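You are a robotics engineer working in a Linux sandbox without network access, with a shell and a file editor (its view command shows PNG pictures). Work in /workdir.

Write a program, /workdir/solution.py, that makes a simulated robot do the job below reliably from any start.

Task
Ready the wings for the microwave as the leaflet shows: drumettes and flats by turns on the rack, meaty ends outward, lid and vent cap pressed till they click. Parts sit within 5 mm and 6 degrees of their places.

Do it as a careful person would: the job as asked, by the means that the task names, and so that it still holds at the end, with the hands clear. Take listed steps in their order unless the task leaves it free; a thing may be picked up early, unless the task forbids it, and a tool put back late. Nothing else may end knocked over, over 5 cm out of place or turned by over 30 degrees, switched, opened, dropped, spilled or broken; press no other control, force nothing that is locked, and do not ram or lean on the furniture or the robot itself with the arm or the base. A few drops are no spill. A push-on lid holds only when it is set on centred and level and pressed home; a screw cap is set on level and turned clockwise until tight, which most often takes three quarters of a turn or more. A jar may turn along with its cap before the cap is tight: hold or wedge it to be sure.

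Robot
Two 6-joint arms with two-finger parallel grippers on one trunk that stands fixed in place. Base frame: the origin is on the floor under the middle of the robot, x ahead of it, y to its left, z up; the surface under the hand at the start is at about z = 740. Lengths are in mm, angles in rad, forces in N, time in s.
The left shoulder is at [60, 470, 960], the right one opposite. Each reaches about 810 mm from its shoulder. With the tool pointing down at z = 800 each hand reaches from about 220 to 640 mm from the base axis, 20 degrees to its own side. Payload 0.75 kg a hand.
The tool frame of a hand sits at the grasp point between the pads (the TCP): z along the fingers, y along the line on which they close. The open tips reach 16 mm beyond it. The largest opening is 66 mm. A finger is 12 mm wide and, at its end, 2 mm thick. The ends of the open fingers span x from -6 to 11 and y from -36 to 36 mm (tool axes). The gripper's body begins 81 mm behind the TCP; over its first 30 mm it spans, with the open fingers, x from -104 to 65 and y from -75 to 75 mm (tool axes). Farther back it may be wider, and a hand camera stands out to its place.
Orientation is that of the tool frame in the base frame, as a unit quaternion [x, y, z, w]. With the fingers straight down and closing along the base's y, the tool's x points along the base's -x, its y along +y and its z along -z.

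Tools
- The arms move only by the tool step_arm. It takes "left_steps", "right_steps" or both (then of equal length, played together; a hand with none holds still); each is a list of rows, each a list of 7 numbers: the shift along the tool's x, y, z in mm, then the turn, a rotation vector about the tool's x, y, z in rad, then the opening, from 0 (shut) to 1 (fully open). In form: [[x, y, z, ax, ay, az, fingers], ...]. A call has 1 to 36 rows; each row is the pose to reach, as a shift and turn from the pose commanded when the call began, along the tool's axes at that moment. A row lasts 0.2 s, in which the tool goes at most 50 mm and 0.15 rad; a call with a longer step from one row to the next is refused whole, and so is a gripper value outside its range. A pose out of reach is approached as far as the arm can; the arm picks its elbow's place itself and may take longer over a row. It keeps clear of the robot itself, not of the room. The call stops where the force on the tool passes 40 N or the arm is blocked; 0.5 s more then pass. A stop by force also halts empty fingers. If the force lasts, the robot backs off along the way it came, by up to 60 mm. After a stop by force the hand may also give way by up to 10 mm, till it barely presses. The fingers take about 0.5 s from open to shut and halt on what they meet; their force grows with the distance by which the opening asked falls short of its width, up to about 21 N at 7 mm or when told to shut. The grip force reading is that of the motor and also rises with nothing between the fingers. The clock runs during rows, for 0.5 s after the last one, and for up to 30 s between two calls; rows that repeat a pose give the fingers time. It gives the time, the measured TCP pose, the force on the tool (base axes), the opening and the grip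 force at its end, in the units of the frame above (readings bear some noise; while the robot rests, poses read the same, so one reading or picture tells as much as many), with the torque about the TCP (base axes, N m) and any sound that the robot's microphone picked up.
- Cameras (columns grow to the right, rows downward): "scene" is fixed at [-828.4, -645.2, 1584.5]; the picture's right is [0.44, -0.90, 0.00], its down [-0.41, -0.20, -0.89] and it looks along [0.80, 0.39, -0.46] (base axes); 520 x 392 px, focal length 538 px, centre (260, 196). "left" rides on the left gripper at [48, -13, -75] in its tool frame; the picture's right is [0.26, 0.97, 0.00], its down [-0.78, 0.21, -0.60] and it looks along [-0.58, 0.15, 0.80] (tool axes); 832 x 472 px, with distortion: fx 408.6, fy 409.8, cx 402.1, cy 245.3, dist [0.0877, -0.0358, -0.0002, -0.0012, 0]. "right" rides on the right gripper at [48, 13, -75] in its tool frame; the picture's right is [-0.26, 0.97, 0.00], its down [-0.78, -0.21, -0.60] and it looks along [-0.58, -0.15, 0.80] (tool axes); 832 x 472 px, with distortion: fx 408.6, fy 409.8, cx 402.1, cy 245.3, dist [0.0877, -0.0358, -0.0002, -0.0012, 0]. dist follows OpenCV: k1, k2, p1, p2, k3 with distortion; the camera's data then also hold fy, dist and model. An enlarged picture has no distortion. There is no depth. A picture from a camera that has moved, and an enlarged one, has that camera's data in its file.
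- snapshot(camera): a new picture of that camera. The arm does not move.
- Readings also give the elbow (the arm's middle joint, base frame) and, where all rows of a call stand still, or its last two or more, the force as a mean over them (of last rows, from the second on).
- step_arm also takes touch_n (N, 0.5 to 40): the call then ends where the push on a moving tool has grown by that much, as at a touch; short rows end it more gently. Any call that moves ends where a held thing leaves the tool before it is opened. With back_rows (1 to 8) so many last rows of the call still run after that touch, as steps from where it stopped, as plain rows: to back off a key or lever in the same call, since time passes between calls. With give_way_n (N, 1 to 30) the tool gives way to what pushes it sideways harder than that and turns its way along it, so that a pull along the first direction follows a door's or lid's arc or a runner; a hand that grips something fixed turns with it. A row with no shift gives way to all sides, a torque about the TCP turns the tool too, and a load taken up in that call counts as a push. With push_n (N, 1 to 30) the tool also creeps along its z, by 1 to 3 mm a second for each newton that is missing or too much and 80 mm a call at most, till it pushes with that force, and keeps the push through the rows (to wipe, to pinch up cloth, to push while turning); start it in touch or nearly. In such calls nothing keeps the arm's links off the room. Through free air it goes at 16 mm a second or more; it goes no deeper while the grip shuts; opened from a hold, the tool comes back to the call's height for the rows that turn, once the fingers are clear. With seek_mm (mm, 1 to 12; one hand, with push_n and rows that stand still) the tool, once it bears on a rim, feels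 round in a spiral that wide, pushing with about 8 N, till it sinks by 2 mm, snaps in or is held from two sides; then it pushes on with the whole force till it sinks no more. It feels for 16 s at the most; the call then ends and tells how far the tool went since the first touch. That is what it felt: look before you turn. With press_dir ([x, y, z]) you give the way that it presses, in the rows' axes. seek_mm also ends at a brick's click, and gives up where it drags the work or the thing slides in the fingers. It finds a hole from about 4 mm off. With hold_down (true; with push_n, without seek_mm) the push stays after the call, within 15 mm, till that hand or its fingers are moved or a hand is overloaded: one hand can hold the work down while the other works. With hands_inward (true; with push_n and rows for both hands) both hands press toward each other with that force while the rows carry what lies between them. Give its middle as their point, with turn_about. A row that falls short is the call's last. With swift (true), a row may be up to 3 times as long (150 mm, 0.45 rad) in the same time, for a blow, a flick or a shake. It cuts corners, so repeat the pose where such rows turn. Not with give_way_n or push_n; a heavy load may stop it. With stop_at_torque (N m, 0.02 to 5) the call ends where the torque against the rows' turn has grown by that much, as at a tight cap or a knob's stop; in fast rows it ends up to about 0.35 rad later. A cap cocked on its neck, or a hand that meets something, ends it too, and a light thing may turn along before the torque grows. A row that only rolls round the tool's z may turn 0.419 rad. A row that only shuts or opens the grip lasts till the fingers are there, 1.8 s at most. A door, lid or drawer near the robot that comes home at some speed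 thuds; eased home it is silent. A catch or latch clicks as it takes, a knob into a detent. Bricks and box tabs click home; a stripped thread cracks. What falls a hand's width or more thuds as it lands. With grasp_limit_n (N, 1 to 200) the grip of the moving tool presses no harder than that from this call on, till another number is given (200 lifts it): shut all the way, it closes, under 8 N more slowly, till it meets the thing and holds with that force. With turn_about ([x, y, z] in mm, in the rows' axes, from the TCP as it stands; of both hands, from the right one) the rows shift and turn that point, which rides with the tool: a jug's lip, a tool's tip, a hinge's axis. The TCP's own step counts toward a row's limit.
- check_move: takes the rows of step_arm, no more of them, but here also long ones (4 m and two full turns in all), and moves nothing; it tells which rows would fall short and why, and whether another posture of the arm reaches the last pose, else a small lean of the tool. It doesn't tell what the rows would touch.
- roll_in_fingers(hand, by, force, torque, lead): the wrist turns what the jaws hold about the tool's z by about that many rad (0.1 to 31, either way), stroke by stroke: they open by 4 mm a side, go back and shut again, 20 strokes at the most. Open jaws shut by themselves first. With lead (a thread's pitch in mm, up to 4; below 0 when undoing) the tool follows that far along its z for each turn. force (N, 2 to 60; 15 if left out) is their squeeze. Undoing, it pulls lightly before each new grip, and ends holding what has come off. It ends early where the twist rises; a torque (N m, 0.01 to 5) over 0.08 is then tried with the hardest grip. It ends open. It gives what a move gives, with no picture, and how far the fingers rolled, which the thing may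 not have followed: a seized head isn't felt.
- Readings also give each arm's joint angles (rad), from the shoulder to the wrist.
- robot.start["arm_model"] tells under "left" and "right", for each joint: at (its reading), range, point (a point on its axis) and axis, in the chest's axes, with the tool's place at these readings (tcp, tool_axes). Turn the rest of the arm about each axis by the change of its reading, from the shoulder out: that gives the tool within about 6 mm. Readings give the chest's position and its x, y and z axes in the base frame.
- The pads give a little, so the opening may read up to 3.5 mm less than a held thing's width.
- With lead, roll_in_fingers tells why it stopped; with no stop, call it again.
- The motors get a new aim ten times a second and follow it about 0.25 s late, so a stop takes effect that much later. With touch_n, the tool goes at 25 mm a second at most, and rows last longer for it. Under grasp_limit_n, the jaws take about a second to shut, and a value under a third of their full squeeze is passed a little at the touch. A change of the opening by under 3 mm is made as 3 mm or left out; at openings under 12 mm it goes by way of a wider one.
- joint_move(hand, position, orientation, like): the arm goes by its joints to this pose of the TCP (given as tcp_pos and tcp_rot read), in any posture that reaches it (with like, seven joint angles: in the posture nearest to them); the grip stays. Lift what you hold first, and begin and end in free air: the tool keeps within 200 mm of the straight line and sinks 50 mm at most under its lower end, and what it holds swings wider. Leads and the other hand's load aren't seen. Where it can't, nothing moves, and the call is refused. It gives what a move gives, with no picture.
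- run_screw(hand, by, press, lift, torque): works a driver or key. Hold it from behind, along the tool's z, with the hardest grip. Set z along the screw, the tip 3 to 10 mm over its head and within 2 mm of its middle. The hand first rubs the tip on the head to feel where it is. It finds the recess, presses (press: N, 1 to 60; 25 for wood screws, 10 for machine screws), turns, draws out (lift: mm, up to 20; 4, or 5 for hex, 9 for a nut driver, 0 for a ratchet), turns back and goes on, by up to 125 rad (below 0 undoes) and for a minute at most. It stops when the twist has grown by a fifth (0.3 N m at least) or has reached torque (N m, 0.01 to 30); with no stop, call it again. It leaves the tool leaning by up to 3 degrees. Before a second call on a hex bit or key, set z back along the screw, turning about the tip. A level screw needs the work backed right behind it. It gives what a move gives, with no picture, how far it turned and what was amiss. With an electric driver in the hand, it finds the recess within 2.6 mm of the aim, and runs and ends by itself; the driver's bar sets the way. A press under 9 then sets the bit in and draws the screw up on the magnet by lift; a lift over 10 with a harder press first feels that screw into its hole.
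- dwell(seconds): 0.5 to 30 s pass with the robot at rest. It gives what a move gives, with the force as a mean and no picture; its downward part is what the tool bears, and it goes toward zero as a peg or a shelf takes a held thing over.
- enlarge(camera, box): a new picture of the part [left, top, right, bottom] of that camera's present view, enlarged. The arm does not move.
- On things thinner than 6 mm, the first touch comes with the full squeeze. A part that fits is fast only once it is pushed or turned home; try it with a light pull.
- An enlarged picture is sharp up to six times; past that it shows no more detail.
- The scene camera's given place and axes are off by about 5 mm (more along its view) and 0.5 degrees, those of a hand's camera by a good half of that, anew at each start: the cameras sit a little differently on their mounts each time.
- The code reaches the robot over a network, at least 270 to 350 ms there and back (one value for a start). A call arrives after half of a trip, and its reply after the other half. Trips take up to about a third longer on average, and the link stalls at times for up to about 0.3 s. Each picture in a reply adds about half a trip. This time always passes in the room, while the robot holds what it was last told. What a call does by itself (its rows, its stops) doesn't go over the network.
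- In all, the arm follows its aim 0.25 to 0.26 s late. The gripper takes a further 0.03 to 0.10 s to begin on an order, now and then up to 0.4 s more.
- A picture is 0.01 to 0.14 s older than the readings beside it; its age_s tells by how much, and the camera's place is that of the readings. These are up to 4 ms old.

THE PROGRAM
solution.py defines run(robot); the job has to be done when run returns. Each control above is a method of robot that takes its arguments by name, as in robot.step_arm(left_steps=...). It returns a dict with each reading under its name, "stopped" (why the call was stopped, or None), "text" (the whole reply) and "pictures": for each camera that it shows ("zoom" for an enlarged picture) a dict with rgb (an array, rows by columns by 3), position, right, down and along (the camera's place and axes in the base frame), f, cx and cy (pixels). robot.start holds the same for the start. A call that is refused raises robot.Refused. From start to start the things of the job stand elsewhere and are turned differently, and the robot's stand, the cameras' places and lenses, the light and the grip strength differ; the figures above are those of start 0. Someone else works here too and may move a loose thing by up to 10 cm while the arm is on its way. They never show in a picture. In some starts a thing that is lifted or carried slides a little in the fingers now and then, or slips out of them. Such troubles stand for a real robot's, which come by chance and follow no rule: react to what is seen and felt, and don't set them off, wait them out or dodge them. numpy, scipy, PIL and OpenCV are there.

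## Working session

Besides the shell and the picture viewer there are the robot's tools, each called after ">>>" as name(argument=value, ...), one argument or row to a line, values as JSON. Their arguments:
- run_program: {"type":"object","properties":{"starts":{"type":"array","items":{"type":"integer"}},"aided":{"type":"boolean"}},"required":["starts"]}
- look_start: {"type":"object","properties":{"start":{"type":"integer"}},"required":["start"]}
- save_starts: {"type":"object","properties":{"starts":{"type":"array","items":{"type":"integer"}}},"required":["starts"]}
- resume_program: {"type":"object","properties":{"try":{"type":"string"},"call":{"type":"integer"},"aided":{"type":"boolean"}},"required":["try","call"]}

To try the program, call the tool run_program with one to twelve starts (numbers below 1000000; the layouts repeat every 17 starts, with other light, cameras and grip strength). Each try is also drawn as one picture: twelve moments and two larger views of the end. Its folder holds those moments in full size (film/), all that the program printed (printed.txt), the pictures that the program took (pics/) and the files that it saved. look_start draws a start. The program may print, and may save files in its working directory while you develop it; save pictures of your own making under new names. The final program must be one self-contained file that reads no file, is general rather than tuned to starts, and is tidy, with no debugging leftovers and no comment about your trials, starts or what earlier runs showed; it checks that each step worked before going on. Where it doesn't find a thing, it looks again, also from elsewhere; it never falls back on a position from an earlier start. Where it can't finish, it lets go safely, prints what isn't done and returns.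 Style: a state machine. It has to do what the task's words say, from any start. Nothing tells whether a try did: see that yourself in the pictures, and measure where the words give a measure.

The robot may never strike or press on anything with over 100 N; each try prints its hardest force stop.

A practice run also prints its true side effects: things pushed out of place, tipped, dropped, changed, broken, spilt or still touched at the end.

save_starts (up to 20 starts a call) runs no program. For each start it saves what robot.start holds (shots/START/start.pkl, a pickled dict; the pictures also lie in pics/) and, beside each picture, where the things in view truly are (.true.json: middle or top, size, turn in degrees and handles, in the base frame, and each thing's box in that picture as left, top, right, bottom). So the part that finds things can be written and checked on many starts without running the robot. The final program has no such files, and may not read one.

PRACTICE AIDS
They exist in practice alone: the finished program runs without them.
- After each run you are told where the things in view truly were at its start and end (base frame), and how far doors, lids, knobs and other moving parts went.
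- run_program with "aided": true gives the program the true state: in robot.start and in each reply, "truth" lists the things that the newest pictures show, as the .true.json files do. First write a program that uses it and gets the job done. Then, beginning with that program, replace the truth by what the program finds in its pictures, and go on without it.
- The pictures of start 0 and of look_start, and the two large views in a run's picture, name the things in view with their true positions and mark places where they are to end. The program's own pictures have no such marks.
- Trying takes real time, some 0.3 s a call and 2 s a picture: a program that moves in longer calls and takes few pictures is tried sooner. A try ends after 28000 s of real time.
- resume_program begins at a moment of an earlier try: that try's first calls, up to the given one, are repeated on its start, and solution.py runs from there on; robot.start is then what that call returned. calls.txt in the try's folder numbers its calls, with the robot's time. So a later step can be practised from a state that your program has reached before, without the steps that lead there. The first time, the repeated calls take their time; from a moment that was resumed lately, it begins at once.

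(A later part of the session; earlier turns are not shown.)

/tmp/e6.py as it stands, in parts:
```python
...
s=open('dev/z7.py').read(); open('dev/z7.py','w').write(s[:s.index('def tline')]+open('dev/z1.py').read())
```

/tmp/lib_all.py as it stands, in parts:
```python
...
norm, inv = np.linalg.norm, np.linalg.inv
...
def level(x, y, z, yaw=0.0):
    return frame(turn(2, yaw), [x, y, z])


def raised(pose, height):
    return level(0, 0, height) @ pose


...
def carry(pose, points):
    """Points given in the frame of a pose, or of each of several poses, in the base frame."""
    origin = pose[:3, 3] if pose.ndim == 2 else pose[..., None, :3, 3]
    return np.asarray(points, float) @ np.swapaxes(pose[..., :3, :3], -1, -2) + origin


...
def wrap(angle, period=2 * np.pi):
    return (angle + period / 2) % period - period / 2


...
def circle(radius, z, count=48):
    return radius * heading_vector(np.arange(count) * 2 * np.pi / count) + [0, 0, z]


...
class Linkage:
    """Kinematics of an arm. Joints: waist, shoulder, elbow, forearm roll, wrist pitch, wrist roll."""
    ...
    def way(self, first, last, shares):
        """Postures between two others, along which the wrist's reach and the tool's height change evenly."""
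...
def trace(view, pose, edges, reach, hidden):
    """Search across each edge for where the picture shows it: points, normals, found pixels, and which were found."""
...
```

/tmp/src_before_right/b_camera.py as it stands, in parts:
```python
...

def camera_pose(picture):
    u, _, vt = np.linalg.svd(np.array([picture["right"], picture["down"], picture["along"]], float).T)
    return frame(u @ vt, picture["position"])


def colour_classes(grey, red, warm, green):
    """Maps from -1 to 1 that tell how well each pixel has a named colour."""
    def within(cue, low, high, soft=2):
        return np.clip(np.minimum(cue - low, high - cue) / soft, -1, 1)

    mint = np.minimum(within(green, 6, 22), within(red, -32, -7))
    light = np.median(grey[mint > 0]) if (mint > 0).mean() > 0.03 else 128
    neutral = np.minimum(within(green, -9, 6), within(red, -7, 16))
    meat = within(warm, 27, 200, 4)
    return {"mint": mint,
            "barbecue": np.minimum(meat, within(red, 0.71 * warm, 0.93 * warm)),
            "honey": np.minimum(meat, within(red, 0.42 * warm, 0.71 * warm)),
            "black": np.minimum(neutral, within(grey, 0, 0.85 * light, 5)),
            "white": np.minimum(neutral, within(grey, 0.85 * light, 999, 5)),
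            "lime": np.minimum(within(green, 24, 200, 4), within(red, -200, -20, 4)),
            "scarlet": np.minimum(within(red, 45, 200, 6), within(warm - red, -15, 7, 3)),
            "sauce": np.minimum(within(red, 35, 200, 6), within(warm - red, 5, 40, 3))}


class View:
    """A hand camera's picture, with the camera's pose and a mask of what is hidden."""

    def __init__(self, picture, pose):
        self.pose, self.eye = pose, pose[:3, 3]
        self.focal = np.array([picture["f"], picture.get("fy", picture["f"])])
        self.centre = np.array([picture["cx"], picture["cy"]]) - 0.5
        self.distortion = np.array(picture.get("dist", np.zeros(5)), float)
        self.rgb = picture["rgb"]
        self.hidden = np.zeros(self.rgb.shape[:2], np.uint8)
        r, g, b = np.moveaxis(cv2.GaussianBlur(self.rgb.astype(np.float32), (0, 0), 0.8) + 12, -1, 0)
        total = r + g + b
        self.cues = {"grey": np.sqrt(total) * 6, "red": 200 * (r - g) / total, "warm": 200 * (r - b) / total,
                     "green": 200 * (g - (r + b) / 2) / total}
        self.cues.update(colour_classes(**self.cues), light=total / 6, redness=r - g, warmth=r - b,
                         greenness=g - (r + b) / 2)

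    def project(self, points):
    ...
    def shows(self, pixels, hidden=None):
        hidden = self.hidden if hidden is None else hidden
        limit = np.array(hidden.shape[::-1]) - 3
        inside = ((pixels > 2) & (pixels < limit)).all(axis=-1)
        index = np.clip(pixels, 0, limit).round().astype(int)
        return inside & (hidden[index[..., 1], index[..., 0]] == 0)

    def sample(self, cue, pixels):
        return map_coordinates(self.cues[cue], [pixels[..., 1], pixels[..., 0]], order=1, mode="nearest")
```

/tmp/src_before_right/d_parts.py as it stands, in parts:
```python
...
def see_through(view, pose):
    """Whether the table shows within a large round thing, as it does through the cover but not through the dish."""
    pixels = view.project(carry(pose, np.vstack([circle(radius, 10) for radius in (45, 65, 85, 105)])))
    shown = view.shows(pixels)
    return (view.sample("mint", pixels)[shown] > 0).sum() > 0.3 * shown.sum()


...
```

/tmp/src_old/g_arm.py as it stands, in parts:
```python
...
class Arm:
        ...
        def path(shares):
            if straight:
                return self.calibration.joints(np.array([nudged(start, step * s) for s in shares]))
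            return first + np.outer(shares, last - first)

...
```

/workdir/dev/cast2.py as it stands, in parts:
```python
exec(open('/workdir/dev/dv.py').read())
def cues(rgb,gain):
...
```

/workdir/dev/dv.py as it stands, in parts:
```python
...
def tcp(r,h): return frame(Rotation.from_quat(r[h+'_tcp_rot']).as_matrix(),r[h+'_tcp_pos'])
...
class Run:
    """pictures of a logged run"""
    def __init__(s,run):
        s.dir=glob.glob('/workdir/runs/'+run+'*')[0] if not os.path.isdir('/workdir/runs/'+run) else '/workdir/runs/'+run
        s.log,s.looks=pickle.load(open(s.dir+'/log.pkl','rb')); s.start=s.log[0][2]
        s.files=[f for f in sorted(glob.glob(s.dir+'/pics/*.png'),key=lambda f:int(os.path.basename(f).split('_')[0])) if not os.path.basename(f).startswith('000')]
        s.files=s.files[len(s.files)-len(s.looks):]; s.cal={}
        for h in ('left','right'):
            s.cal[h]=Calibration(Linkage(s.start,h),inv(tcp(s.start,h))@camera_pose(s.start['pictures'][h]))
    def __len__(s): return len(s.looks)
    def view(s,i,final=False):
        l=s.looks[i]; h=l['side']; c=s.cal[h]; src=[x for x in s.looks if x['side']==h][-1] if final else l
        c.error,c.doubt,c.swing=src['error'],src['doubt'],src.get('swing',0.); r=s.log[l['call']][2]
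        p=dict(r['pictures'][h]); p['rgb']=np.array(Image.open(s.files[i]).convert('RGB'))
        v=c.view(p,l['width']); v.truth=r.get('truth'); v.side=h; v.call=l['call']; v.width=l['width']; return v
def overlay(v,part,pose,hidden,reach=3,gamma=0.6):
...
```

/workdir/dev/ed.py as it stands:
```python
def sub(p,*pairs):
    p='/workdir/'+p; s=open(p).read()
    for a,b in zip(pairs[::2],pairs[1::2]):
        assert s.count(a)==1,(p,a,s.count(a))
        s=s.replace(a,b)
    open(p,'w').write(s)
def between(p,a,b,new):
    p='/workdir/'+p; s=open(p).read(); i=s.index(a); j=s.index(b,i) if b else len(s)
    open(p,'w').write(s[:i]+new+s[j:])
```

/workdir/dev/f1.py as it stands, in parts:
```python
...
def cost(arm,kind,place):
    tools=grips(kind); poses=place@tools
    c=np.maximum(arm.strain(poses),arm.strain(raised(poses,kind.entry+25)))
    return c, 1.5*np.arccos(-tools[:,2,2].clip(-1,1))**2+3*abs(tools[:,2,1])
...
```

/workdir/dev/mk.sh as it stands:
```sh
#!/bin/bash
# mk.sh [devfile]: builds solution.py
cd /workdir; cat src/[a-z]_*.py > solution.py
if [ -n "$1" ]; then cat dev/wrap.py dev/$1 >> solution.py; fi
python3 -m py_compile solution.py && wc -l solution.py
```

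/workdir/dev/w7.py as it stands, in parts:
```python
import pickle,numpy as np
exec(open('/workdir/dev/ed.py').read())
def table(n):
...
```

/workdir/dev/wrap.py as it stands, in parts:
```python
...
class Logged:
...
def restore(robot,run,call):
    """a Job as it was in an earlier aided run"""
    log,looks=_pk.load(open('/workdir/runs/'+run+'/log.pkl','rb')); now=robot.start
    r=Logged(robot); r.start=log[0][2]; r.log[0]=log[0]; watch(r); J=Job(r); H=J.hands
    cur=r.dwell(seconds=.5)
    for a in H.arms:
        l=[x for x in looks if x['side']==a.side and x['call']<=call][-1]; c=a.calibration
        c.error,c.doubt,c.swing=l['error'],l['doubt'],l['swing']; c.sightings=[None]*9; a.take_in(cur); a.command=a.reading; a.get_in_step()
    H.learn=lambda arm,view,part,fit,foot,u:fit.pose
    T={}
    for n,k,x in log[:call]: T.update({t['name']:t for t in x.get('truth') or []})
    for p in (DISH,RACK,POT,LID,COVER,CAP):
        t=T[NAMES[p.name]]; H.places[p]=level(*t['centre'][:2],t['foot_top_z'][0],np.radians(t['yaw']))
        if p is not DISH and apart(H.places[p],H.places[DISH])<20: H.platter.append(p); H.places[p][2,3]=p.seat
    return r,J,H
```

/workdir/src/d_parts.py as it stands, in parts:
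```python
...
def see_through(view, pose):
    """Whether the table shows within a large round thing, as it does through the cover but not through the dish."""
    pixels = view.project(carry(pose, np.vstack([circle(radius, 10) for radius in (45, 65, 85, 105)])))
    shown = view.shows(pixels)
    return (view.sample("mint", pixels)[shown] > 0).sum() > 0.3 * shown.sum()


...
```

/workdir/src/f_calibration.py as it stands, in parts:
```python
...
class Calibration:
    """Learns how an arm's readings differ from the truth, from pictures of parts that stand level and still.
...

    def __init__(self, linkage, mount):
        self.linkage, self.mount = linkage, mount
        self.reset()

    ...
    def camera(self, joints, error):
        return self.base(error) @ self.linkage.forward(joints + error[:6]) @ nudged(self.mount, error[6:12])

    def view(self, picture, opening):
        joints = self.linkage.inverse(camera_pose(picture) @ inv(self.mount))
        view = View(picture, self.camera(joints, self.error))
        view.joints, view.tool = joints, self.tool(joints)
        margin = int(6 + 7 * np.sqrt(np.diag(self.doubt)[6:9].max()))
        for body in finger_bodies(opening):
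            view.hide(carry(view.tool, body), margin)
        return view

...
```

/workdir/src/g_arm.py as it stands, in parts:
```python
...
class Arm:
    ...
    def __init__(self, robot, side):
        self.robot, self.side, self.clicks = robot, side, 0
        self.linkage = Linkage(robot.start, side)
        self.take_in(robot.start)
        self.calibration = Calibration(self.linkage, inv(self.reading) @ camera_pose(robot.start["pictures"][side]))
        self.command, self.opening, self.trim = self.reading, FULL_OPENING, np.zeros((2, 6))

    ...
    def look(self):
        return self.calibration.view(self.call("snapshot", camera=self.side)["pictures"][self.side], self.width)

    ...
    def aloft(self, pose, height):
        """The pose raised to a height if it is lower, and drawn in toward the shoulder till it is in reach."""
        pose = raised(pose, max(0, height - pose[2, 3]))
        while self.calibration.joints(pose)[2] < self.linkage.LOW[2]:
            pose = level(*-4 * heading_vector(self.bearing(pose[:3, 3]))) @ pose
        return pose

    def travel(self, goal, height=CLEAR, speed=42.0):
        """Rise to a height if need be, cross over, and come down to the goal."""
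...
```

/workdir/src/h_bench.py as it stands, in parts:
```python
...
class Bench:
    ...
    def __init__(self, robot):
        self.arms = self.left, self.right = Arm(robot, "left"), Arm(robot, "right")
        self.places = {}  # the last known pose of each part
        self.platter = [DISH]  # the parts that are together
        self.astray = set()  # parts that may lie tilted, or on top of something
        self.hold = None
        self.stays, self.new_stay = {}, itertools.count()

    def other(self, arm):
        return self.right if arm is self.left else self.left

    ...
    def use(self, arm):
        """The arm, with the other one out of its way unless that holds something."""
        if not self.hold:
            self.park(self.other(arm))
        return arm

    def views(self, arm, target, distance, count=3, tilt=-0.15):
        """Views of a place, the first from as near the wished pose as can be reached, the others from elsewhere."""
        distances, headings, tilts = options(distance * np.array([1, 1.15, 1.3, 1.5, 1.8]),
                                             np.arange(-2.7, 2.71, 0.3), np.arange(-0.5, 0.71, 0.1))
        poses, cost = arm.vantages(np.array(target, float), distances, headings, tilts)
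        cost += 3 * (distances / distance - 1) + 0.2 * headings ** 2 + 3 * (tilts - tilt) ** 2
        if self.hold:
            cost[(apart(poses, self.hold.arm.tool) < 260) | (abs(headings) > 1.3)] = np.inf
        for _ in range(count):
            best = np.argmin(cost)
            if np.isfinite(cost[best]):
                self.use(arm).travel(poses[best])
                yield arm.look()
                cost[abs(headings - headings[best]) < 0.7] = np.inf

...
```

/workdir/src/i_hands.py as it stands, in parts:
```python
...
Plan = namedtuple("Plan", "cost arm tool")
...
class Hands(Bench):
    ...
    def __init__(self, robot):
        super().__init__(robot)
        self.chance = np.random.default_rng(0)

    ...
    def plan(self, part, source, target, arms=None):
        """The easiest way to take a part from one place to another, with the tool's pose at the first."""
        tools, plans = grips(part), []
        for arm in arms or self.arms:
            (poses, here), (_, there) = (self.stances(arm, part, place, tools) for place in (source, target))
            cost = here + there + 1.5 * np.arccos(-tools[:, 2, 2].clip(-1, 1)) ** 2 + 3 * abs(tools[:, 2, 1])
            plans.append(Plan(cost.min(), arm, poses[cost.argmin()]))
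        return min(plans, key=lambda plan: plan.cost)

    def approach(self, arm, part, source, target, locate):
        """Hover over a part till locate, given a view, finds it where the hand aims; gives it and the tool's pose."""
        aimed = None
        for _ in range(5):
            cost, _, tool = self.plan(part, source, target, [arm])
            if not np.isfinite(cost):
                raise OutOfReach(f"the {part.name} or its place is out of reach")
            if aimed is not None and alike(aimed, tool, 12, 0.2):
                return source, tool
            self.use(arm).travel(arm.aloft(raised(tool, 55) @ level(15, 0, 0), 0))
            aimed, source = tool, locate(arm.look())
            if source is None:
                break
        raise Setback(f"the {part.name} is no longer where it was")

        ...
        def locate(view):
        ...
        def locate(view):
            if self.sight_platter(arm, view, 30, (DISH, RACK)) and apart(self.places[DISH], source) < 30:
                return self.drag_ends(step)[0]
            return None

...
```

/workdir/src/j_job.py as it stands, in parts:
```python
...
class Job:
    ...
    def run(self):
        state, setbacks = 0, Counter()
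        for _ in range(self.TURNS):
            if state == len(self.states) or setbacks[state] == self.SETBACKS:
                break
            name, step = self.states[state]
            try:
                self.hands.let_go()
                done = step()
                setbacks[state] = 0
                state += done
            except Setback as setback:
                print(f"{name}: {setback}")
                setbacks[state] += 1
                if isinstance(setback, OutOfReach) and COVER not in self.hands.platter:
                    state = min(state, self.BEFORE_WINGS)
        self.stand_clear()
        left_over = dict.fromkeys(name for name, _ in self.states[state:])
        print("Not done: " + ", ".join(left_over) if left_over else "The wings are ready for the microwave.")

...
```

```bash
cd /workdir; awk '($1>=270 && $1<=337) || ($1>=446 && $1<=480)' runs/033_start36/trace.txt | grep -v "sight.*\(lid\|dish\)" | grep -v "wing flat" | cut -c1-175 | head -70; python3 - <<'E'
import pickle,numpy as np
log,looks=pickle.load(open('/workdir/runs/033_start36/log.pkl','rb')); y=None
for i,(n,k,r) in enumerate(log):
    for t in r.get('truth') or []:
        if t['name']=='crisping rack' and (y is None or abs(t['yaw']-y)>1.5): y=t['yaw']; print(i,t['centre'],y,t['tilt'])
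E
```

```text
271 L69  reached [ 0.59 -0.04 -0.1  -0.22 -0.3   0.23]
274 L70   held drumette [-12.5   1.   28. ] [303.  164.2 744. ] err [ 3.  -2.8 -0. ] yaw -1.4 tilt 0.0/0 0.65/33 0.78/38 w 33.2
279 L71   held drumette [-10.5   1.2  27.5] [382.4 -27.8 784.5] err [ 3.4 -0.8  2.5] yaw -0.7 tilt 1.4/2 0.35/18 0.78/39 w 32.8
281 L72   held drumette [-10.5   1.2  27.5] [383.3 -28.8 762.6] err [ 3.3 -1.8  1.6] yaw -0.9 tilt 0.2/2 0.80/39 0.78/38 w 32.8
284 L73   held drumette [-10.5   1.2  27.5] [381.4 -27.6 750.2] err [ 3.4 -1.6  2.2] yaw -0.6 tilt 0.1/2 0.84/41 0.78/38 w 32.8
284 L73  lowered True [-0.71 -0.06  1.24 -0.   -0.14  0.27] q [-1.    1.14  0.81  0.03  1.09  0.3 ] F [-2.4, 6.1, 4.9]
287 L73 MOVED drumette corrections 0
287 L73 STATE drumettes on the rack cpu 29
293 L74   sight right rack [404.4 -96.1 745. ] err [ 3.4 -3.1  0. ] yaw 0.1 tilt 0.0/0 0.82/467
293 L74   wing drumette 0 0.70 [380.7 -30.3 749. ] err [ 2.7 -3.3  0. ] yaw -1.0 tilt 0.0/0 sure 0.41
297 L75   wing drumette 0 0.68 [381.5 -30.2 749. ] err [ 3.5 -3.2  0. ] yaw 0.0 tilt 0.0/0 sure 0.53
297 L75 approach right drumette tool [376. -13. 776.] lean 0 q [ 0.96  1.14  0.81  0.03  1.19 -0.96]
297 L75   ready True 0.0
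300 L75  reached [-0.76  0.18 -0.11  0.64 -0.53  0.03]
305 L75 SETBACK the fingers missed the drumette
305 L75 STATE drumettes on the rack cpu 30
309 L76   sight right rack [404.9 -95.2 745. ] err [ 2.9 -3.2  0. ] yaw -0.2 tilt 0.0/0 0.83/470
309 L76   wing drumette 0 0.74 [381.6 -29.5 749. ] err [ 3.6 -3.5  0. ] yaw -1.5 tilt 0.0/0 sure 0.57
312 L77   sight right rack [405.  -95.3 745. ] err [ 3.  -3.3  0. ] yaw -0.1 tilt 0.0/0 0.83/476
312 L77   wing drumette 0 0.71 [381.8 -29.4 749. ] err [ 3.8 -3.4  0. ] yaw -1.4 tilt 0.0/0 sure 0.53
315 L78   sight right rack [404.8 -95.2 745. ] err [ 2.8 -3.2  0. ] yaw -0.2 tilt 0.0/0 0.83/470
315 L78   wing drumette 0 0.74 [381.7 -29.5 749. ] err [ 3.7 -3.5  0. ] yaw -1.7 tilt 0.0/0 sure 0.62
319 L79   wing drumette 0 0.73 [382.2 -29.4 749. ] err [ 4.2 -3.4  0. ] yaw -0.8 tilt 0.0/0 sure 0.57
319 L79 approach right drumette tool [376. -12. 776.] lean 0 q [ 0.96  1.14  0.81  0.03  1.2  -0.97]
319 L79   ready True 0.0
322 L79  reached [ 0.27 -0.36  0.68  0.02  0.02  0.37]
325 L80   held drumette [17.4  0.8 27.5] [382.4 -29.4 749. ] err [ 2.4 -3.4  0. ] yaw -0.4 tilt 0.0/0 0.80/32 0.87/34 w 33.2
330 L81   held drumette [17.4  0.8 27.5] [ 468.2 -131.1  783.4] err [ 3.2 -4.1  0.4] yaw -0.2 tilt 0.3/0 0.76/31 0.72/29 w 33.2
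332 L82   held drumette [17.4  0.8 27.5] [ 467.8 -130.7  762.1] err [ 2.8 -3.7  0.1] yaw -1.0 tilt 0.4/0 0.74/29 0.51/19 w 33.2
334 L83   held drumette [17.4  0.8 27.5] [ 467.2 -130.5  750.1] err [ 3.2 -3.5  1.1] yaw -0.5 tilt 0.4/0 0.85/34 0.85/34 w 33.2
334 L83  lowered True [-0.31 -0.05  1.07  0.18 -0.31  0.64] q [0.66 1.06 0.97 0.03 1.11 1.11] F [1.3, 0.3, 2.7]
337 L83 MOVED drumette corrections 1
337 L83 STATE drumettes on the rack cpu 35
446 L104 MOVED drumette corrections 1
446 L104 STATE drumettes on the rack cpu 48
450 L105   sight right rack [496.3 -99.1 745. ] err [ 3.3 -4.1  0. ] yaw -0.4 tilt 0.0/0 0.84/425
450 L105   wing drumette 0 0.57 [ 558.9 -132.1  749. ] err [ 2.9 -3.1  0. ] yaw 0.2 tilt 0.0/0 sure 0.38
450 L105   wing drumette 0 0.76 [ 466.2 -163.2  749. ] err [ 3.2 -3.2  0. ] yaw -1.1 tilt 0.0/0 sure 0.51
458 L107   wing drumette 0 0.75 [317.1 292.1 744. ] err [ 4.1 -2.9  0. ] yaw -0.7 tilt 0.0/0 sure 0.54
458 L107   wing drumette 0 0.68 [295. 102. 744.] err [ 3. -3.  0.] yaw -0.3 tilt 0.0/0 sure 0.46
465 L108   wing drumette 0 0.64 [296.7 102.4 744. ] err [ 4.7 -2.6  0. ] yaw -0.6 tilt 0.0/0 sure 0.38
465 L108 approach right drumette tool [308. 100. 772.] lean 20 q [ 1.26  1.38  0.38 -0.32  1.27 -1.68]
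465 L108   ready True 0.0
471 L108 SETBACK something is in the way of the fingers
471 L108 STATE drumettes on the rack cpu 54
475 L109   sight right rack [496.5 -99.1 745. ] err [ 3.5 -4.1  0. ] yaw -0.4 tilt 0.0/0 0.84/423
475 L109   wing drumette 0 0.59 [ 558.5 -132.1  749. ] err [ 2.5 -3.1  0. ] yaw -1.2 tilt 0.0/0 sure 0.40
475 L109   wing drumette 0 0.68 [ 466.4 -162.9  749. ] err [ 3.4 -2.9  0. ] yaw -1.1 tilt 0.0/0 sure 0.50
480 L110   wing drumette 0 0.76 [316.8 291.8 744. ] err [ 3.8 -3.2  0. ] yaw -0.7 tilt 0.0/0 sure 0.51
0 [627.0, 172.0, 752.0] -83.0 0
130 [398.0, -93.0, 808.0] -117.0 0
303 [402.0, -92.0, 757.0] -119.0 0
358 [494.0, -96.0, 757.0] -116.0 0
566 [495.0, -97.0, 757.0] -118.0 0
692 [495.0, -99.0, 757.0] -115.0 0
```

```bash
cd /workdir; cat > dev/cl.py <<'E'
import pickle,sys,glob,numpy as np
log,looks=pickle.load(open(glob.glob('/workdir/runs/'+sys.argv[1])[0]+'/log.pkl','rb')); h=sys.argv[2]
for i in range(int(sys.argv[3]),int(sys.argv[4])+1):
    n,k,r=log[i]; s=k.get(h+'_steps')
    if n=='snapshot': print(i,n); continue
    print(i,n,s and (len(s),np.round(s[-1],2).tolist()),k.get('grasp_limit_n'),'|',r.get('clock'),r.get(h+'_tcp_pos'),'w',r.get(h+'_gripper_width'),r.get(h+'_gripper_force'),'F',r.get(h+'_contact_force'),r.get('stopped'))
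E
python3 dev/cl.py 033_start36 right 298 305;  python3 dev/cl.py 033_start36 right 466 471
```

```text
298 step_arm (3, [0.0, 0.0, 0.0, -0.0, 0.0, -0.0, 0.8]) 200 | 614.6 [374.8, -26.6, 827.9] w 52.9 0.2 F [-6.8, -8.7, 0.6] None
299 step_arm (5, [-15.39, -4.66, 26.79, 0.01, -0.0, -0.01, 0.8]) None | 616.4 [372.7, -10.9, 801.3] w 52.9 0.1 F [-6.6, -10.9, 1.4] None
300 step_arm (13, [2.98, 2.76, 28.61, 0.0, 0.0, -0.0, 0.8]) None | 619.9 [371.8, -11.0, 775.7] w 52.9 0.1 F [0.5, 1.1, 2.7] None
301 step_arm (3, [0.0, 0.0, 0.0, 0.0, 0.0, -0.0, 0.0]) 5 | 626.1 [371.4, -11.5, 773.3] w 41.6 3.3 F [3.8, 5.4, 3.7] None
302 step_arm (3, [0.0, 0.0, 0.0, 0.0, 0.0, -0.0, 0.0]) 5 | 627.5 [371.3, -11.5, 773.3] w 41.4 2.9 F [3.8, 6.2, 3.3] None
303 step_arm (3, [0.0, 0.0, 0.0, 0.0, 0.0, -0.0, 0.8]) 200 | 629.6 [370.4, -10.8, 773.1] w 52.5 0.1 F [4.1, 7.2, 0.4] None
304 step_arm (12, [-2.03, -5.13, -51.21, 0.0, 0.0, -0.0, 0.8]) None | 632.9 [370.1, -12.1, 807.8] w 52.5 0.2 F [0.9, 1.3, -5.1] None
305 step_arm (3, [-0.0, 0.0, 0.0, 0.0, 0.0, -0.0, 1.0]) 200 | 634.6 [370.5, -12.0, 809.2] w 65.5 0.0 F [-0.2, 0.5, -3.8] None
466 step_arm (3, [0.0, 0.0, 0.0, 0.0, 0.0, 0.0, 0.8]) 200 | 1010.8 [317.8, 99.9, 828.7] w 52.9 0.0 F [-2.5, -6.0, 0.7] None
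467 step_arm (5, [-27.83, 2.92, 30.03, -0.01, -0.0, -0.0, 0.8]) None | 1012.7 [304.8, 99.7, 791.4] w 52.9 0.1 F [3.1, 6.9, 0.4] None
468 step_arm (12, [-6.86, -0.49, 21.96, -0.0, -0.0, -0.0, 0.8]) None | 1015.9 [305.4, 102.5, 777.5] w 52.9 0.1 F [-4.2, -17.6, 7.7] None
469 step_arm (3, [0.0, 0.0, -0.0, -0.0, -0.0, -0.0, 0.8]) 200 | 1017.3 [305.4, 102.6, 777.5] w 52.9 0.0 F [-3.8, -15.2, 8.1] None
470 step_arm (12, [15.43, -6.98, -47.47, -0.0, -0.0, -0.0, 0.8]) None | 1020.6 [304.4, 104.7, 817.6] w 52.9 0.0 F [-4.4, -12.0, 0.7] None
471 step_arm (3, [0.0, 0.0, 0.0, -0.0, -0.0, -0.0, 1.0]) 200 | 1023.0 [304.5, 105.0, 822.2] w 65.9 0.1 F [-3.7, -14.9, 2.0] None
```

```bash
cd /workdir; cat > /tmp/e.py <<'E'
exec(open('/workdir/dev/ed.py').read())
sub('src/b_camera.py','''def colour_classes(''','''def white_balance(rgb):
    """Gains for red, green and blue that give the table in a picture its known colour."""
    pixels = cv2.GaussianBlur(rgb.astype(np.float32), (0, 0), 1.5).reshape(-1, 3)
    table = pixels[(abs(pixels / (pixels[:, 1:2] + 1e-3) - TABLE_COLOUR) < 0.13).all(axis=1) & (pixels[:, 1] > 40)]
    if len(table) < len(pixels) / 20:
        return np.ones(3)
    seen = np.median(table, axis=0)
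    return TABLE_COLOUR * seen[1] / seen


def colour_classes(''','''def camera_pose(picture):''','''TABLE_COLOUR = np.array([0.78, 1.0, 0.86])


def camera_pose(picture):''','''    def __init__(self, picture, pose):''','''    def __init__(self, picture, pose, gains):''',
'''        self.rgb = picture["rgb"]
        self.hidden = np.zeros(self.rgb.shape[:2], np.uint8)
        r, g, b = np.moveaxis(cv2.GaussianBlur(self.rgb.astype(np.float32), (0, 0), 0.8) + 12, -1, 0)
''','''        self.hidden = np.zeros(picture["rgb"].shape[:2], np.uint8)
        r, g, b = np.moveaxis(cv2.GaussianBlur((picture["rgb"] * gains).astype(np.float32), (0, 0), 0.8) + 12, -1, 0)
''')
sub('src/f_calibration.py','''    def __init__(self, linkage, mount):
        self.linkage, self.mount = linkage, mount
''','''    def __init__(self, linkage, reading, picture):
        self.linkage, self.mount = linkage, inv(reading) @ camera_pose(picture)
        self.gains = white_balance(picture["rgb"])
''','View(picture, self.camera(joints, self.error))','View(picture, self.camera(joints, self.error), self.gains)')
sub('src/g_arm.py','Calibration(self.linkage, inv(self.reading) @ camera_pose(robot.start["pictures"][side]))','Calibration(self.linkage, self.reading, robot.start["pictures"][side])')
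sub('src/d_parts.py','return (view.sample("mint", pixels)[shown] > 0).sum() > 0.3 * shown.sum()','return (view.sample("green", pixels)[shown] > 4.5).sum() > 0.35 * shown.sum()')
sub('dev/dv.py',"s.cal[h]=Calibration(Linkage(s.start,h),inv(tcp(s.start,h))@camera_pose(s.start['pictures'][h]))","s.cal[h]=Calibration(Linkage(s.start,h),tcp(s.start,h),dict(s.start['pictures'][h],rgb=np.array(Image.open(s.dir+'/pics/000_%s.png'%h).convert('RGB'))))",
 "v=c.view(p,l['width']);","v=c.view(p,l['width']); v.rgb=p['rgb'];")
sub('dev/wrap.py',"r=Logged(robot); r.start=log[0][2];","r=Logged(robot); r.start=log[0][2]\n    from PIL import Image\n    for h in ('left','right'): r.start['pictures'][h]['rgb']=np.array(Image.open('/workdir/runs/'+run+'/pics/000_%s.png'%h).convert('RGB'))\n    pass;")
sub('src/i_hands.py','''        aimed = None
        for _ in range(5):
''','''        aimed, height = None, 55
        for _ in range(6):
''','''            self.use(arm).travel(arm.aloft(raised(tool, 55) @ level(15, 0, 0), 0))
            aimed, source = tool, locate(arm.look())
            if source is None:
                break
''','''            self.use(arm).travel(arm.aloft(raised(tool, height) @ level(15, 0, 0), 0))
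            seen = locate(arm.look())
            if seen is not None:
                aimed, source = tool, seen
            elif height < 150:
                aimed, height = None, height + 50
            else:
                break
''','''            plans.append(Plan(cost.min(), arm, poses[cost.argmin()]))
''','''            best = np.argmin(self.swayed(cost))
            plans.append(Plan(cost[best], arm, poses[best]))
''')
sub('src/h_bench.py','''        self.hold = None
''','''        self.hold = None
        self.failures = 0  # how often the present step has failed
''','''    def other(self, arm):
''','''    def swayed(self, cost):
        """Costs with some chance added once a step has failed twice, so that it is tried in another way."""
        return cost + 0.2 * np.clip(self.failures - 1, 0, 4) * np.random.default_rng(self.failures).random(len(cost))

    def other(self, arm):
''','''        cost += 3 * (distances / distance - 1) + 0.2 * headings ** 2 + 3 * (tilts - tilt) ** 2
''','''        cost = self.swayed(cost + 3 * (distances / distance - 1) + 0.2 * headings ** 2 + 3 * (tilts - tilt) ** 2)
''')
sub('src/j_job.py','''            name, step = self.states[state]
''','''            name, step = self.states[state]
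            self.hands.failures = setbacks[state]
''')
E
python3 /tmp/e.py; grep -n "\.rgb" src/*.py; cat > dev/st.py <<'E'
exec(open('/workdir/dev/dv.py').read())
# see-through share for every dish / cover in view
res={}; seen=set(); G=[]
for d in sorted(glob.glob('/workdir/runs/0[23]*'),reverse=True):
    n=d.split('start')[1]
    if n in seen or not os.path.exists(d+'/trace.txt') or int(d.split('/')[-1][:3]) in (23,26,27,28,29,30): continue
    try: R=Run(d.split('/')[-1])
    except Exception: continue
    if len(R)<100: continue
    seen.add(n); G+= [c.gains for c in R.cal.values()]
    for i in list(range(9,30,3))+list(range(30,len(R)-22,9))+list(range(len(R)-22,len(R))):
        v=R.view(i,True); T={t['name']:t for t in v.truth or []}
        for nm in ('round baking dish','splash cover'):
            if nm not in T: continue
            t=T[nm]; p=level(*t['centre'][:2],t['foot_top_z'][0])
            if p[2,3]>765: continue
            px=v.project(carry(p,np.vstack([circle(r,10) for r in (45,65,85,105)]))); s=v.shows(px)
            if s.sum()>40: res.setdefault((nm,p[2,3]>750),[]).append(((v.sample('green',px)[s]>4.5).mean(),d[-11:],i))
print(np.percentile(G,[0,50,100],axis=0))
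for k,x in res.items(): x.sort(); print(k,len(x),[('%.2f'%a,b,c) for a,b,c in (x[:4] if k==('splash cover',False) else x[-4:])])
E
python3 dev/st.py
```

```text
[[0.94 1.   0.95]
 [1.   1.   1.  ]
 [1.06 1.   1.06]]
('round baking dish', np.False_) 707 [('0.45', '024_start28', 166), ('0.46', '025_start32', 84), ('0.49', '025_start47', 152), ('0.51', '032_start39', 352)]
('splash cover', np.False_) 242 [('0.51', '022_start19', 39), ('0.60', '/021_start8', 173), ('0.62', '/020_start0', 197), ('0.62', '/020_start0', 174)]
('splash cover', np.True_) 157 [('0.06', '033_start35', 198), ('0.07', '021_start12', 178), ('0.08', '033_start36', 195), ('0.08', '025_start32', 149)]
```

```bash
cd /workdir; cat > /tmp/e.py <<'E'
exec(open('/workdir/dev/ed.py').read())
sub('src/d_parts.py','''    shown = view.shows(pixels)
    return (view.sample("green", pixels)[shown] > 4.5).sum() > 0.35 * shown.sum()''','''    green = view.sample("green", pixels)[view.shows(pixels)]
    return ((green > 4.5) & (green < 20)).sum() > 0.3 * len(green)''')
sub('dev/st.py',"((v.sample('green',px)[s]>4.5).mean(),","((abs(v.sample('green',px)[s]-12.25)<7.75).mean(),")
E
python3 /tmp/e.py; python3 dev/st.py; dev/mk.sh z1.py
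```

```text
[[0.94 1.   0.95]
 [1.   1.   1.  ]
 [1.06 1.   1.06]]
('round baking dish', np.False_) 707 [('0.12', '022_start23', 156), ('0.14', '/020_start0', 193), ('0.14', '/020_start0', 202), ('0.15', '/020_start0', 200)]
('splash cover', np.False_) 242 [('0.13', '033_start36', 188), ('0.42', '033_start36', 187), ('0.51', '022_start19', 39), ('0.60', '/021_start8', 173)]
('splash cover', np.True_) 157 [('0.05', '021_start12', 178), ('0.05', '/021_start8', 181), ('0.05', '/021_start8', 182), ('0.05', '022_start20', 139)]
1975 solution.py
```

>>> run_program(
  starts=[37,40,42,43,44,45],
  aided=true,
)

```text
start 37: the program ran to its end; ended at 1408 s after 631 calls; force stops 0; side effects: none; picture: runs/034_start37/film.png
truly, at the start (base frame, mm): round baking dish middle [411.0, -75.0, 755.0], turned -83.0 degrees; crisping rack middle [614.0, 288.0, 752.0], turned -106.0 degrees; barbecue drumette middle [302.0, 386.0, 762.0], turned 4.0 degrees; honey wing flat middle [395.0, 322.0, 760.0], turned -3.0 degrees; barbecue drumette middle [300.0, 194.0, 762.0], turned 178.0 degrees; honey wing flat middle [394.0, 258.0, 760.0], turned 2.0 degrees; barbecue drumette middle [301.0, 322.0, 762.0], turned -177.0 degrees; honey wing flat middle [395.0, 386.0, 760.0], turned -5.0 degrees; barbecue drumette middle [302.0, 258.0, 762.0], turned 5.0 degrees; honey wing flat middle [395.0, 193.0, 760.0], turned 176.0 degrees; sauce pot middle [316.0, -270.0, 764.0], turned 87.0 degrees; splash cover middle [512.0, -486.0, 787.0], turned 11.0 degrees; sauce pot lid middle [418.0, -282.0, 751.0], turned 101.0 degrees; vent cap middle [285.0, -447.0, 748.0], turned 38.0 degrees; wing pan middle [348.0, 290.0, 747.0], turned -90.0 degrees
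truly, at the end (base frame, mm): round baking dish middle [371.0, -1.0, 755.0], turned -83.0 degrees; crisping rack middle [370.0, 1.0, 757.0], turned -106.0 degrees; barbecue drumette middle [439.0, -19.0, 767.0], turned 165.0 degrees; honey wing flat middle [308.0, -34.0, 765.0], turned 29.0 degrees; barbecue drumette middle [302.0, 22.0, 767.0], turned -16.0 degrees; honey wing flat middle [335.0, 64.0, 765.0], turned -61.0 degrees; barbecue drumette middle [391.0, 69.0, 767.0], turned -106.0 degrees; honey wing flat middle [433.0, 36.0, 765.0], turned -150.0 degrees; barbecue drumette middle [350.0, -68.0, 767.0], turned 75.0 degrees; honey wing flat middle [404.0, -60.0, 765.0], turned 121.0 degrees; sauce pot middle [370.0, 1.0, 773.0], turned 86.0 degrees; splash cover middle [373.0, -1.0, 809.0], turned 11.0 degrees; sauce pot lid middle [370.0, 1.0, 802.0], turned 102.0 degrees; vent cap middle [373.0, -1.0, 854.0], turned 41.0 degrees; wing pan middle [348.0, 290.0, 747.0], turned -90.0 degrees
The wings are ready for the microwave.
calls 632 looks 138 clock 1260.5 1408.0

start 40: the program ran to its end; ended at 2018 s after 906 calls; force stops 0; side effects: none; picture: runs/034_start40/film.png
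truly, at the start (base frame, mm): round baking dish middle [583.0, -77.0, 755.0], turned -75.0 degrees; crisping rack middle [688.0, 242.0, 752.0], turned -73.0 degrees; barbecue drumette middle [374.0, 356.0, 762.0], turned 1.0 degrees; honey wing flat middle [464.0, 288.0, 760.0], turned -6.0 degrees; barbecue drumette middle [365.0, 165.0, 762.0], turned 175.0 degrees; honey wing flat middle [462.0, 224.0, 760.0], turned -1.0 degrees; barbecue drumette middle [370.0, 292.0, 762.0], turned -180.0 degrees; honey wing flat middle [467.0, 352.0, 760.0], turned -8.0 degrees; barbecue drumette middle [369.0, 228.0, 762.0], turned 2.0 degrees; honey wing flat middle [460.0, 160.0, 760.0], turned 173.0 degrees; sauce pot middle [332.0, -544.0, 764.0], turned -23.0 degrees; splash cover middle [582.0, -423.0, 787.0], turned 177.0 degrees; sauce pot lid middle [372.0, -129.0, 751.0], turned 31.0 degrees; vent cap middle [361.0, -443.0, 748.0], turned -80.0 degrees; wing pan middle [417.0, 258.0, 747.0], turned -93.0 degrees
truly, at the end (base frame, mm): round baking dish middle [415.0, -36.0, 755.0], turned -77.0 degrees; crisping rack middle [416.0, -38.0, 757.0], turned -65.0 degrees; barbecue drumette middle [449.0, -102.0, 767.0], turned 117.0 degrees; honey wing flat middle [393.0, -105.0, 765.0], turned 71.0 degrees; barbecue drumette middle [386.0, 25.0, 767.0], turned -65.0 degrees; honey wing flat middle [439.0, 30.0, 765.0], turned -109.0 degrees; barbecue drumette middle [350.0, -68.0, 767.0], turned 25.0 degrees; honey wing flat middle [483.0, -60.0, 765.0], turned 162.0 degrees; barbecue drumette middle [483.0, -6.0, 767.0], turned -151.0 degrees; honey wing flat middle [348.0, -13.0, 765.0], turned -19.0 degrees; sauce pot middle [415.0, -38.0, 773.0], turned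 134.0 degrees; splash cover middle [416.0, -34.0, 809.0], turned 178.0 degrees; sauce pot lid middle [415.0, -38.0, 802.0], turned -1.0 degrees; vent cap middle [416.0, -34.0, 854.0], turned -80.0 degrees; wing pan middle [417.0, 258.0, 747.0], turned -93.0 degrees
The wings are ready for the microwave.
calls 907 looks 200 clock 1894.5 2017.6

start 42: the program ran to its end; ended at 1043 s after 457 calls; force stops 0; side effects: none; picture: runs/034_start42/film.png
truly, at the start (base frame, mm): round baking dish middle [592.0, -114.0, 755.0], turned -164.0 degrees; crisping rack middle [734.0, 224.0, 752.0], turned 176.0 degrees; barbecue drumette middle [436.0, 350.0, 762.0], turned 5.0 degrees; honey wing flat middle [530.0, 287.0, 760.0], turned -2.0 degrees; barbecue drumette middle [438.0, 158.0, 762.0], turned 179.0 degrees; honey wing flat middle [531.0, 223.0, 760.0], turned 3.0 degrees; barbecue drumette middle [436.0, 286.0, 762.0], turned -176.0 degrees; honey wing flat middle [529.0, 351.0, 760.0], turned -4.0 degrees; barbecue drumette middle [438.0, 222.0, 762.0], turned 6.0 degrees; honey wing flat middle [533.0, 159.0, 760.0], turned 177.0 degrees; sauce pot middle [384.0, -172.0, 764.0], turned 144.0 degrees; splash cover middle [655.0, -467.0, 787.0], turned 11.0 degrees; sauce pot lid middle [433.0, -375.0, 751.0], turned 41.0 degrees; vent cap middle [410.0, -553.0, 748.0], turned -108.0 degrees; wing pan middle [484.0, 254.0, 747.0], turned -89.0 degrees
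truly, at the end (base frame, mm): round baking dish middle [538.0, -186.0, 755.0], turned -164.0 degrees; crisping rack middle [734.0, 224.0, 752.0], turned 176.0 degrees; barbecue drumette middle [436.0, 350.0, 762.0], turned 5.0 degrees; honey wing flat middle [530.0, 287.0, 760.0], turned -2.0 degrees; barbecue drumette middle [438.0, 158.0, 762.0], turned 179.0 degrees; honey wing flat middle [531.0, 223.0, 760.0], turned 3.0 degrees; barbecue drumette middle [436.0, 286.0, 762.0], turned -176.0 degrees; honey wing flat middle [529.0, 351.0, 760.0], turned -4.0 degrees; barbecue drumette middle [438.0, 222.0, 762.0], turned 6.0 degrees; honey wing flat middle [533.0, 159.0, 760.0], turned 177.0 degrees; sauce pot middle [384.0, -172.0, 764.0], turned 144.0 degrees; splash cover middle [655.0, -467.0, 787.0], turned 11.0 degrees; sauce pot lid middle [433.0, -375.0, 751.0], turned 41.0 degrees; vent cap middle [410.0, -553.0, 748.0], turned -108.0 degrees; wing pan middle [484.0, 254.0, 747.0], turned -89.0 degrees
dish in reach: the dish is no longer where it was
rack in the dish: the rack or its place is out of reach
rack in the dish: the rack or its place is out of reach
rack in the dish: the rack or its place is out of reach
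rack in the dish: the rack or its place is out of reach
rack in the dish: the rack or its place is out of reach
rack in the dish: the rack or its place is out of reach
rack in the dish: the rack or its place is out of reach
rack in the dish: the rack or its place is out of reach
rack in the dish: the rack or its place is out of reach
rack in the dish: the rack or its place is out of reach
Not done: rack in the dish, sauce pot in the hub, lid clicked on, dish in reach, drumettes on the rack, flats on the rack, cover on the dish, vent cap clicked on
calls 458 looks 119 clock 1032.5 1042.5

start 43: the program ran to its end; ended at 1417 s after 692 calls; force stops 0; side effects: none; picture: runs/034_start43/film.png
truly, at the start (base frame, mm): round baking dish middle [440.0, 10.0, 755.0], turned -86.0 degrees; crisping rack middle [667.0, 307.0, 752.0], turned -76.0 degrees; barbecue drumette middle [309.0, 432.0, 762.0], turned 9.0 degrees; honey wing flat middle [407.0, 376.0, 760.0], turned 2.0 degrees; barbecue drumette middle [324.0, 241.0, 762.0], turned -177.0 degrees; honey wing flat middle [412.0, 312.0, 760.0], turned 7.0 degrees; barbecue drumette middle [313.0, 368.0, 762.0], turned -172.0 degrees; honey wing flat middle [402.0, 440.0, 760.0], turned 0.0 degrees; barbecue drumette middle [320.0, 304.0, 762.0], turned 10.0 degrees; honey wing flat middle [418.0, 248.0, 760.0], turned -179.0 degrees; sauce pot middle [303.0, -173.0, 764.0], turned 60.0 degrees; splash cover middle [555.0, -360.0, 787.0], turned 91.0 degrees; sauce pot lid middle [374.0, -291.0, 751.0], turned 169.0 degrees; vent cap middle [350.0, -439.0, 748.0], turned -100.0 degrees; wing pan middle [363.0, 340.0, 747.0], turned -85.0 degrees
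truly, at the end (base frame, mm): round baking dish middle [382.0, 6.0, 755.0], turned -87.0 degrees; crisping rack middle [382.0, 5.0, 757.0], turned -76.0 degrees; barbecue drumette middle [309.0, 432.0, 762.0], turned 9.0 degrees; honey wing flat middle [407.0, 376.0, 760.0], turned 2.0 degrees; barbecue drumette middle [324.0, 241.0, 762.0], turned -177.0 degrees; honey wing flat middle [412.0, 312.0, 760.0], turned 7.0 degrees; barbecue drumette middle [313.0, 368.0, 762.0], turned -172.0 degrees; honey wing flat middle [402.0, 440.0, 760.0], turned 0.0 degrees; barbecue drumette middle [320.0, 304.0, 762.0], turned 10.0 degrees; honey wing flat middle [418.0, 248.0, 760.0], turned -179.0 degrees; sauce pot middle [262.0, -127.0, 763.0], turned 40.0 degrees; splash cover middle [555.0, -360.0, 787.0], turned 91.0 degrees; sauce pot lid middle [374.0, -291.0, 751.0], turned 169.0 degrees; vent cap middle [350.0, -439.0, 748.0], turned -100.0 degrees; wing pan middle [363.0, 340.0, 747.0], turned -85.0 degrees
sauce pot in the hub: the right arm stopped: stopped in row 3 (right hand): the held thing left the tool; the commanded pose is now the measured one
sauce pot in the hub: the pot is not to be seen
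sauce pot in the hub: the pot is not to be seen
sauce pot in the hub: the pot is not to be seen
sauce pot in the hub: the pot is not to be seen
sauce pot in the hub: the pot is not to be seen
sauce pot in the hub: the pot is not to be seen
sauce pot in the hub: the pot is not to be seen
sauce pot in the hub: the pot is not to be seen
sauce pot in the hub: the pot is not to be seen
Not done: sauce pot in the hub, lid clicked on, dish in reach, drumettes on the rack, flats on the rack, cover on the dish, vent cap clicked on
calls 693 looks 181 clock 1416.6 1374.8

start 44: the program ran to its end; ended at 1534 s after 690 calls; force stops 0; side effects: none; picture: runs/034_start44/film.png
truly, at the start (base frame, mm): round baking dish middle [587.0, -41.0, 755.0], turned -178.0 degrees; crisping rack middle [700.0, 278.0, 752.0], turned -90.0 degrees; barbecue drumette middle [295.0, 419.0, 762.0], turned 5.0 degrees; honey wing flat middle [389.0, 357.0, 760.0], turned -2.0 degrees; barbecue drumette middle [296.0, 227.0, 762.0], turned 179.0 degrees; honey wing flat middle [390.0, 292.0, 760.0], turned 3.0 degrees; barbecue drumette middle [295.0, 355.0, 762.0], turned -176.0 degrees; honey wing flat middle [388.0, 421.0, 760.0], turned -4.0 degrees; barbecue drumette middle [297.0, 291.0, 762.0], turned 6.0 degrees; honey wing flat middle [392.0, 228.0, 760.0], turned 177.0 degrees; sauce pot middle [314.0, -103.0, 764.0], turned -15.0 degrees; splash cover middle [531.0, -348.0, 787.0], turned -102.0 degrees; sauce pot lid middle [320.0, -242.0, 751.0], turned -154.0 degrees; vent cap middle [300.0, -374.0, 748.0], turned -42.0 degrees; wing pan middle [343.0, 324.0, 747.0], turned -89.0 degrees
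truly, at the end (base frame, mm): round baking dish middle [362.0, 26.0, 755.0], turned 179.0 degrees; crisping rack middle [363.0, 27.0, 757.0], turned -90.0 degrees; barbecue drumette middle [364.0, 99.0, 767.0], turned -89.0 degrees; honey wing flat middle [415.0, 77.0, 765.0], turned -134.0 degrees; barbecue drumette middle [364.0, -44.0, 767.0], turned 91.0 degrees; honey wing flat middle [415.0, -22.0, 765.0], turned 137.0 degrees; barbecue drumette middle [293.0, 26.0, 767.0], turned 2.0 degrees; honey wing flat middle [314.0, -25.0, 765.0], turned 47.0 degrees; barbecue drumette middle [436.0, 27.0, 767.0], turned -178.0 degrees; honey wing flat middle [314.0, 78.0, 765.0], turned -44.0 degrees; sauce pot middle [363.0, 26.0, 773.0], turned -21.0 degrees; splash cover middle [362.0, 26.0, 809.0], turned -102.0 degrees; sauce pot lid middle [363.0, 26.0, 802.0], turned -90.0 degrees; vent cap middle [362.0, 26.0, 854.0], turned 126.0 degrees; wing pan middle [343.0, 324.0, 747.0], turned -89.0 degrees
sauce pot in the hub: the right arm stopped: stopped in row 3 (right hand): the held thing left the tool; the commanded pose is now the measured one
The wings are ready for the microwave.
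calls 691 looks 151 clock 1380.1 1533.8

start 45: the program ran to its end; ended at 1859 s after 849 calls; force stops 0; side effects: none; picture: runs/034_start45/film.png
truly, at the start (base frame, mm): round baking dish middle [552.0, -84.0, 755.0], turned -175.0 degrees; crisping rack middle [658.0, 195.0, 752.0], turned -90.0 degrees; barbecue drumette middle [378.0, 341.0, 762.0], turned -2.0 degrees; honey wing flat middle [465.0, 268.0, 760.0], turned -9.0 degrees; barbecue drumette middle [359.0, 150.0, 762.0], turned 172.0 degrees; honey wing flat middle [458.0, 205.0, 760.0], turned -4.0 degrees; barbecue drumette middle [371.0, 277.0, 762.0], turned 177.0 degrees; honey wing flat middle [471.0, 332.0, 760.0], turned -11.0 degrees; barbecue drumette middle [366.0, 213.0, 762.0], turned -1.0 degrees; honey wing flat middle [453.0, 140.0, 760.0], turned 170.0 degrees; sauce pot middle [314.0, -34.0, 764.0], turned -33.0 degrees; splash cover middle [603.0, -364.0, 787.0], turned -90.0 degrees; sauce pot lid middle [336.0, -203.0, 751.0], turned -63.0 degrees; vent cap middle [372.0, -425.0, 748.0], turned 43.0 degrees; wing pan middle [415.0, 241.0, 747.0], turned -96.0 degrees
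truly, at the end (base frame, mm): round baking dish middle [415.0, -43.0, 755.0], turned -174.0 degrees; crisping rack middle [418.0, -40.0, 757.0], turned -92.0 degrees; barbecue drumette middle [415.0, -112.0, 767.0], turned 89.0 degrees; honey wing flat middle [365.0, -87.0, 765.0], turned 43.0 degrees; barbecue drumette middle [421.0, 29.0, 767.0], turned -91.0 degrees; honey wing flat middle [370.0, 12.0, 765.0], turned -47.0 degrees; barbecue drumette middle [346.0, -40.0, 767.0], turned -2.0 degrees; honey wing flat middle [465.0, -93.0, 765.0], turned 134.0 degrees; barbecue drumette middle [490.0, -44.0, 767.0], turned 177.0 degrees; honey wing flat middle [471.0, 8.0, 765.0], turned -136.0 degrees; sauce pot middle [418.0, -40.0, 773.0], turned -36.0 degrees; splash cover middle [417.0, -42.0, 809.0], turned -90.0 degrees; sauce pot lid middle [418.0, -40.0, 802.0], turned -64.0 degrees; vent cap middle [417.0, -42.0, 854.0], turned 42.0 degrees; wing pan middle [415.0, 241.0, 747.0], turned -96.0 degrees
drumettes on the rack: the right arm stopped: stopped in row 4 (right hand): the held thing left the tool; the commanded pose is now the measured one
The wings are ready for the microwave.
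calls 850 looks 182 clock 1729.1 1859.1
```

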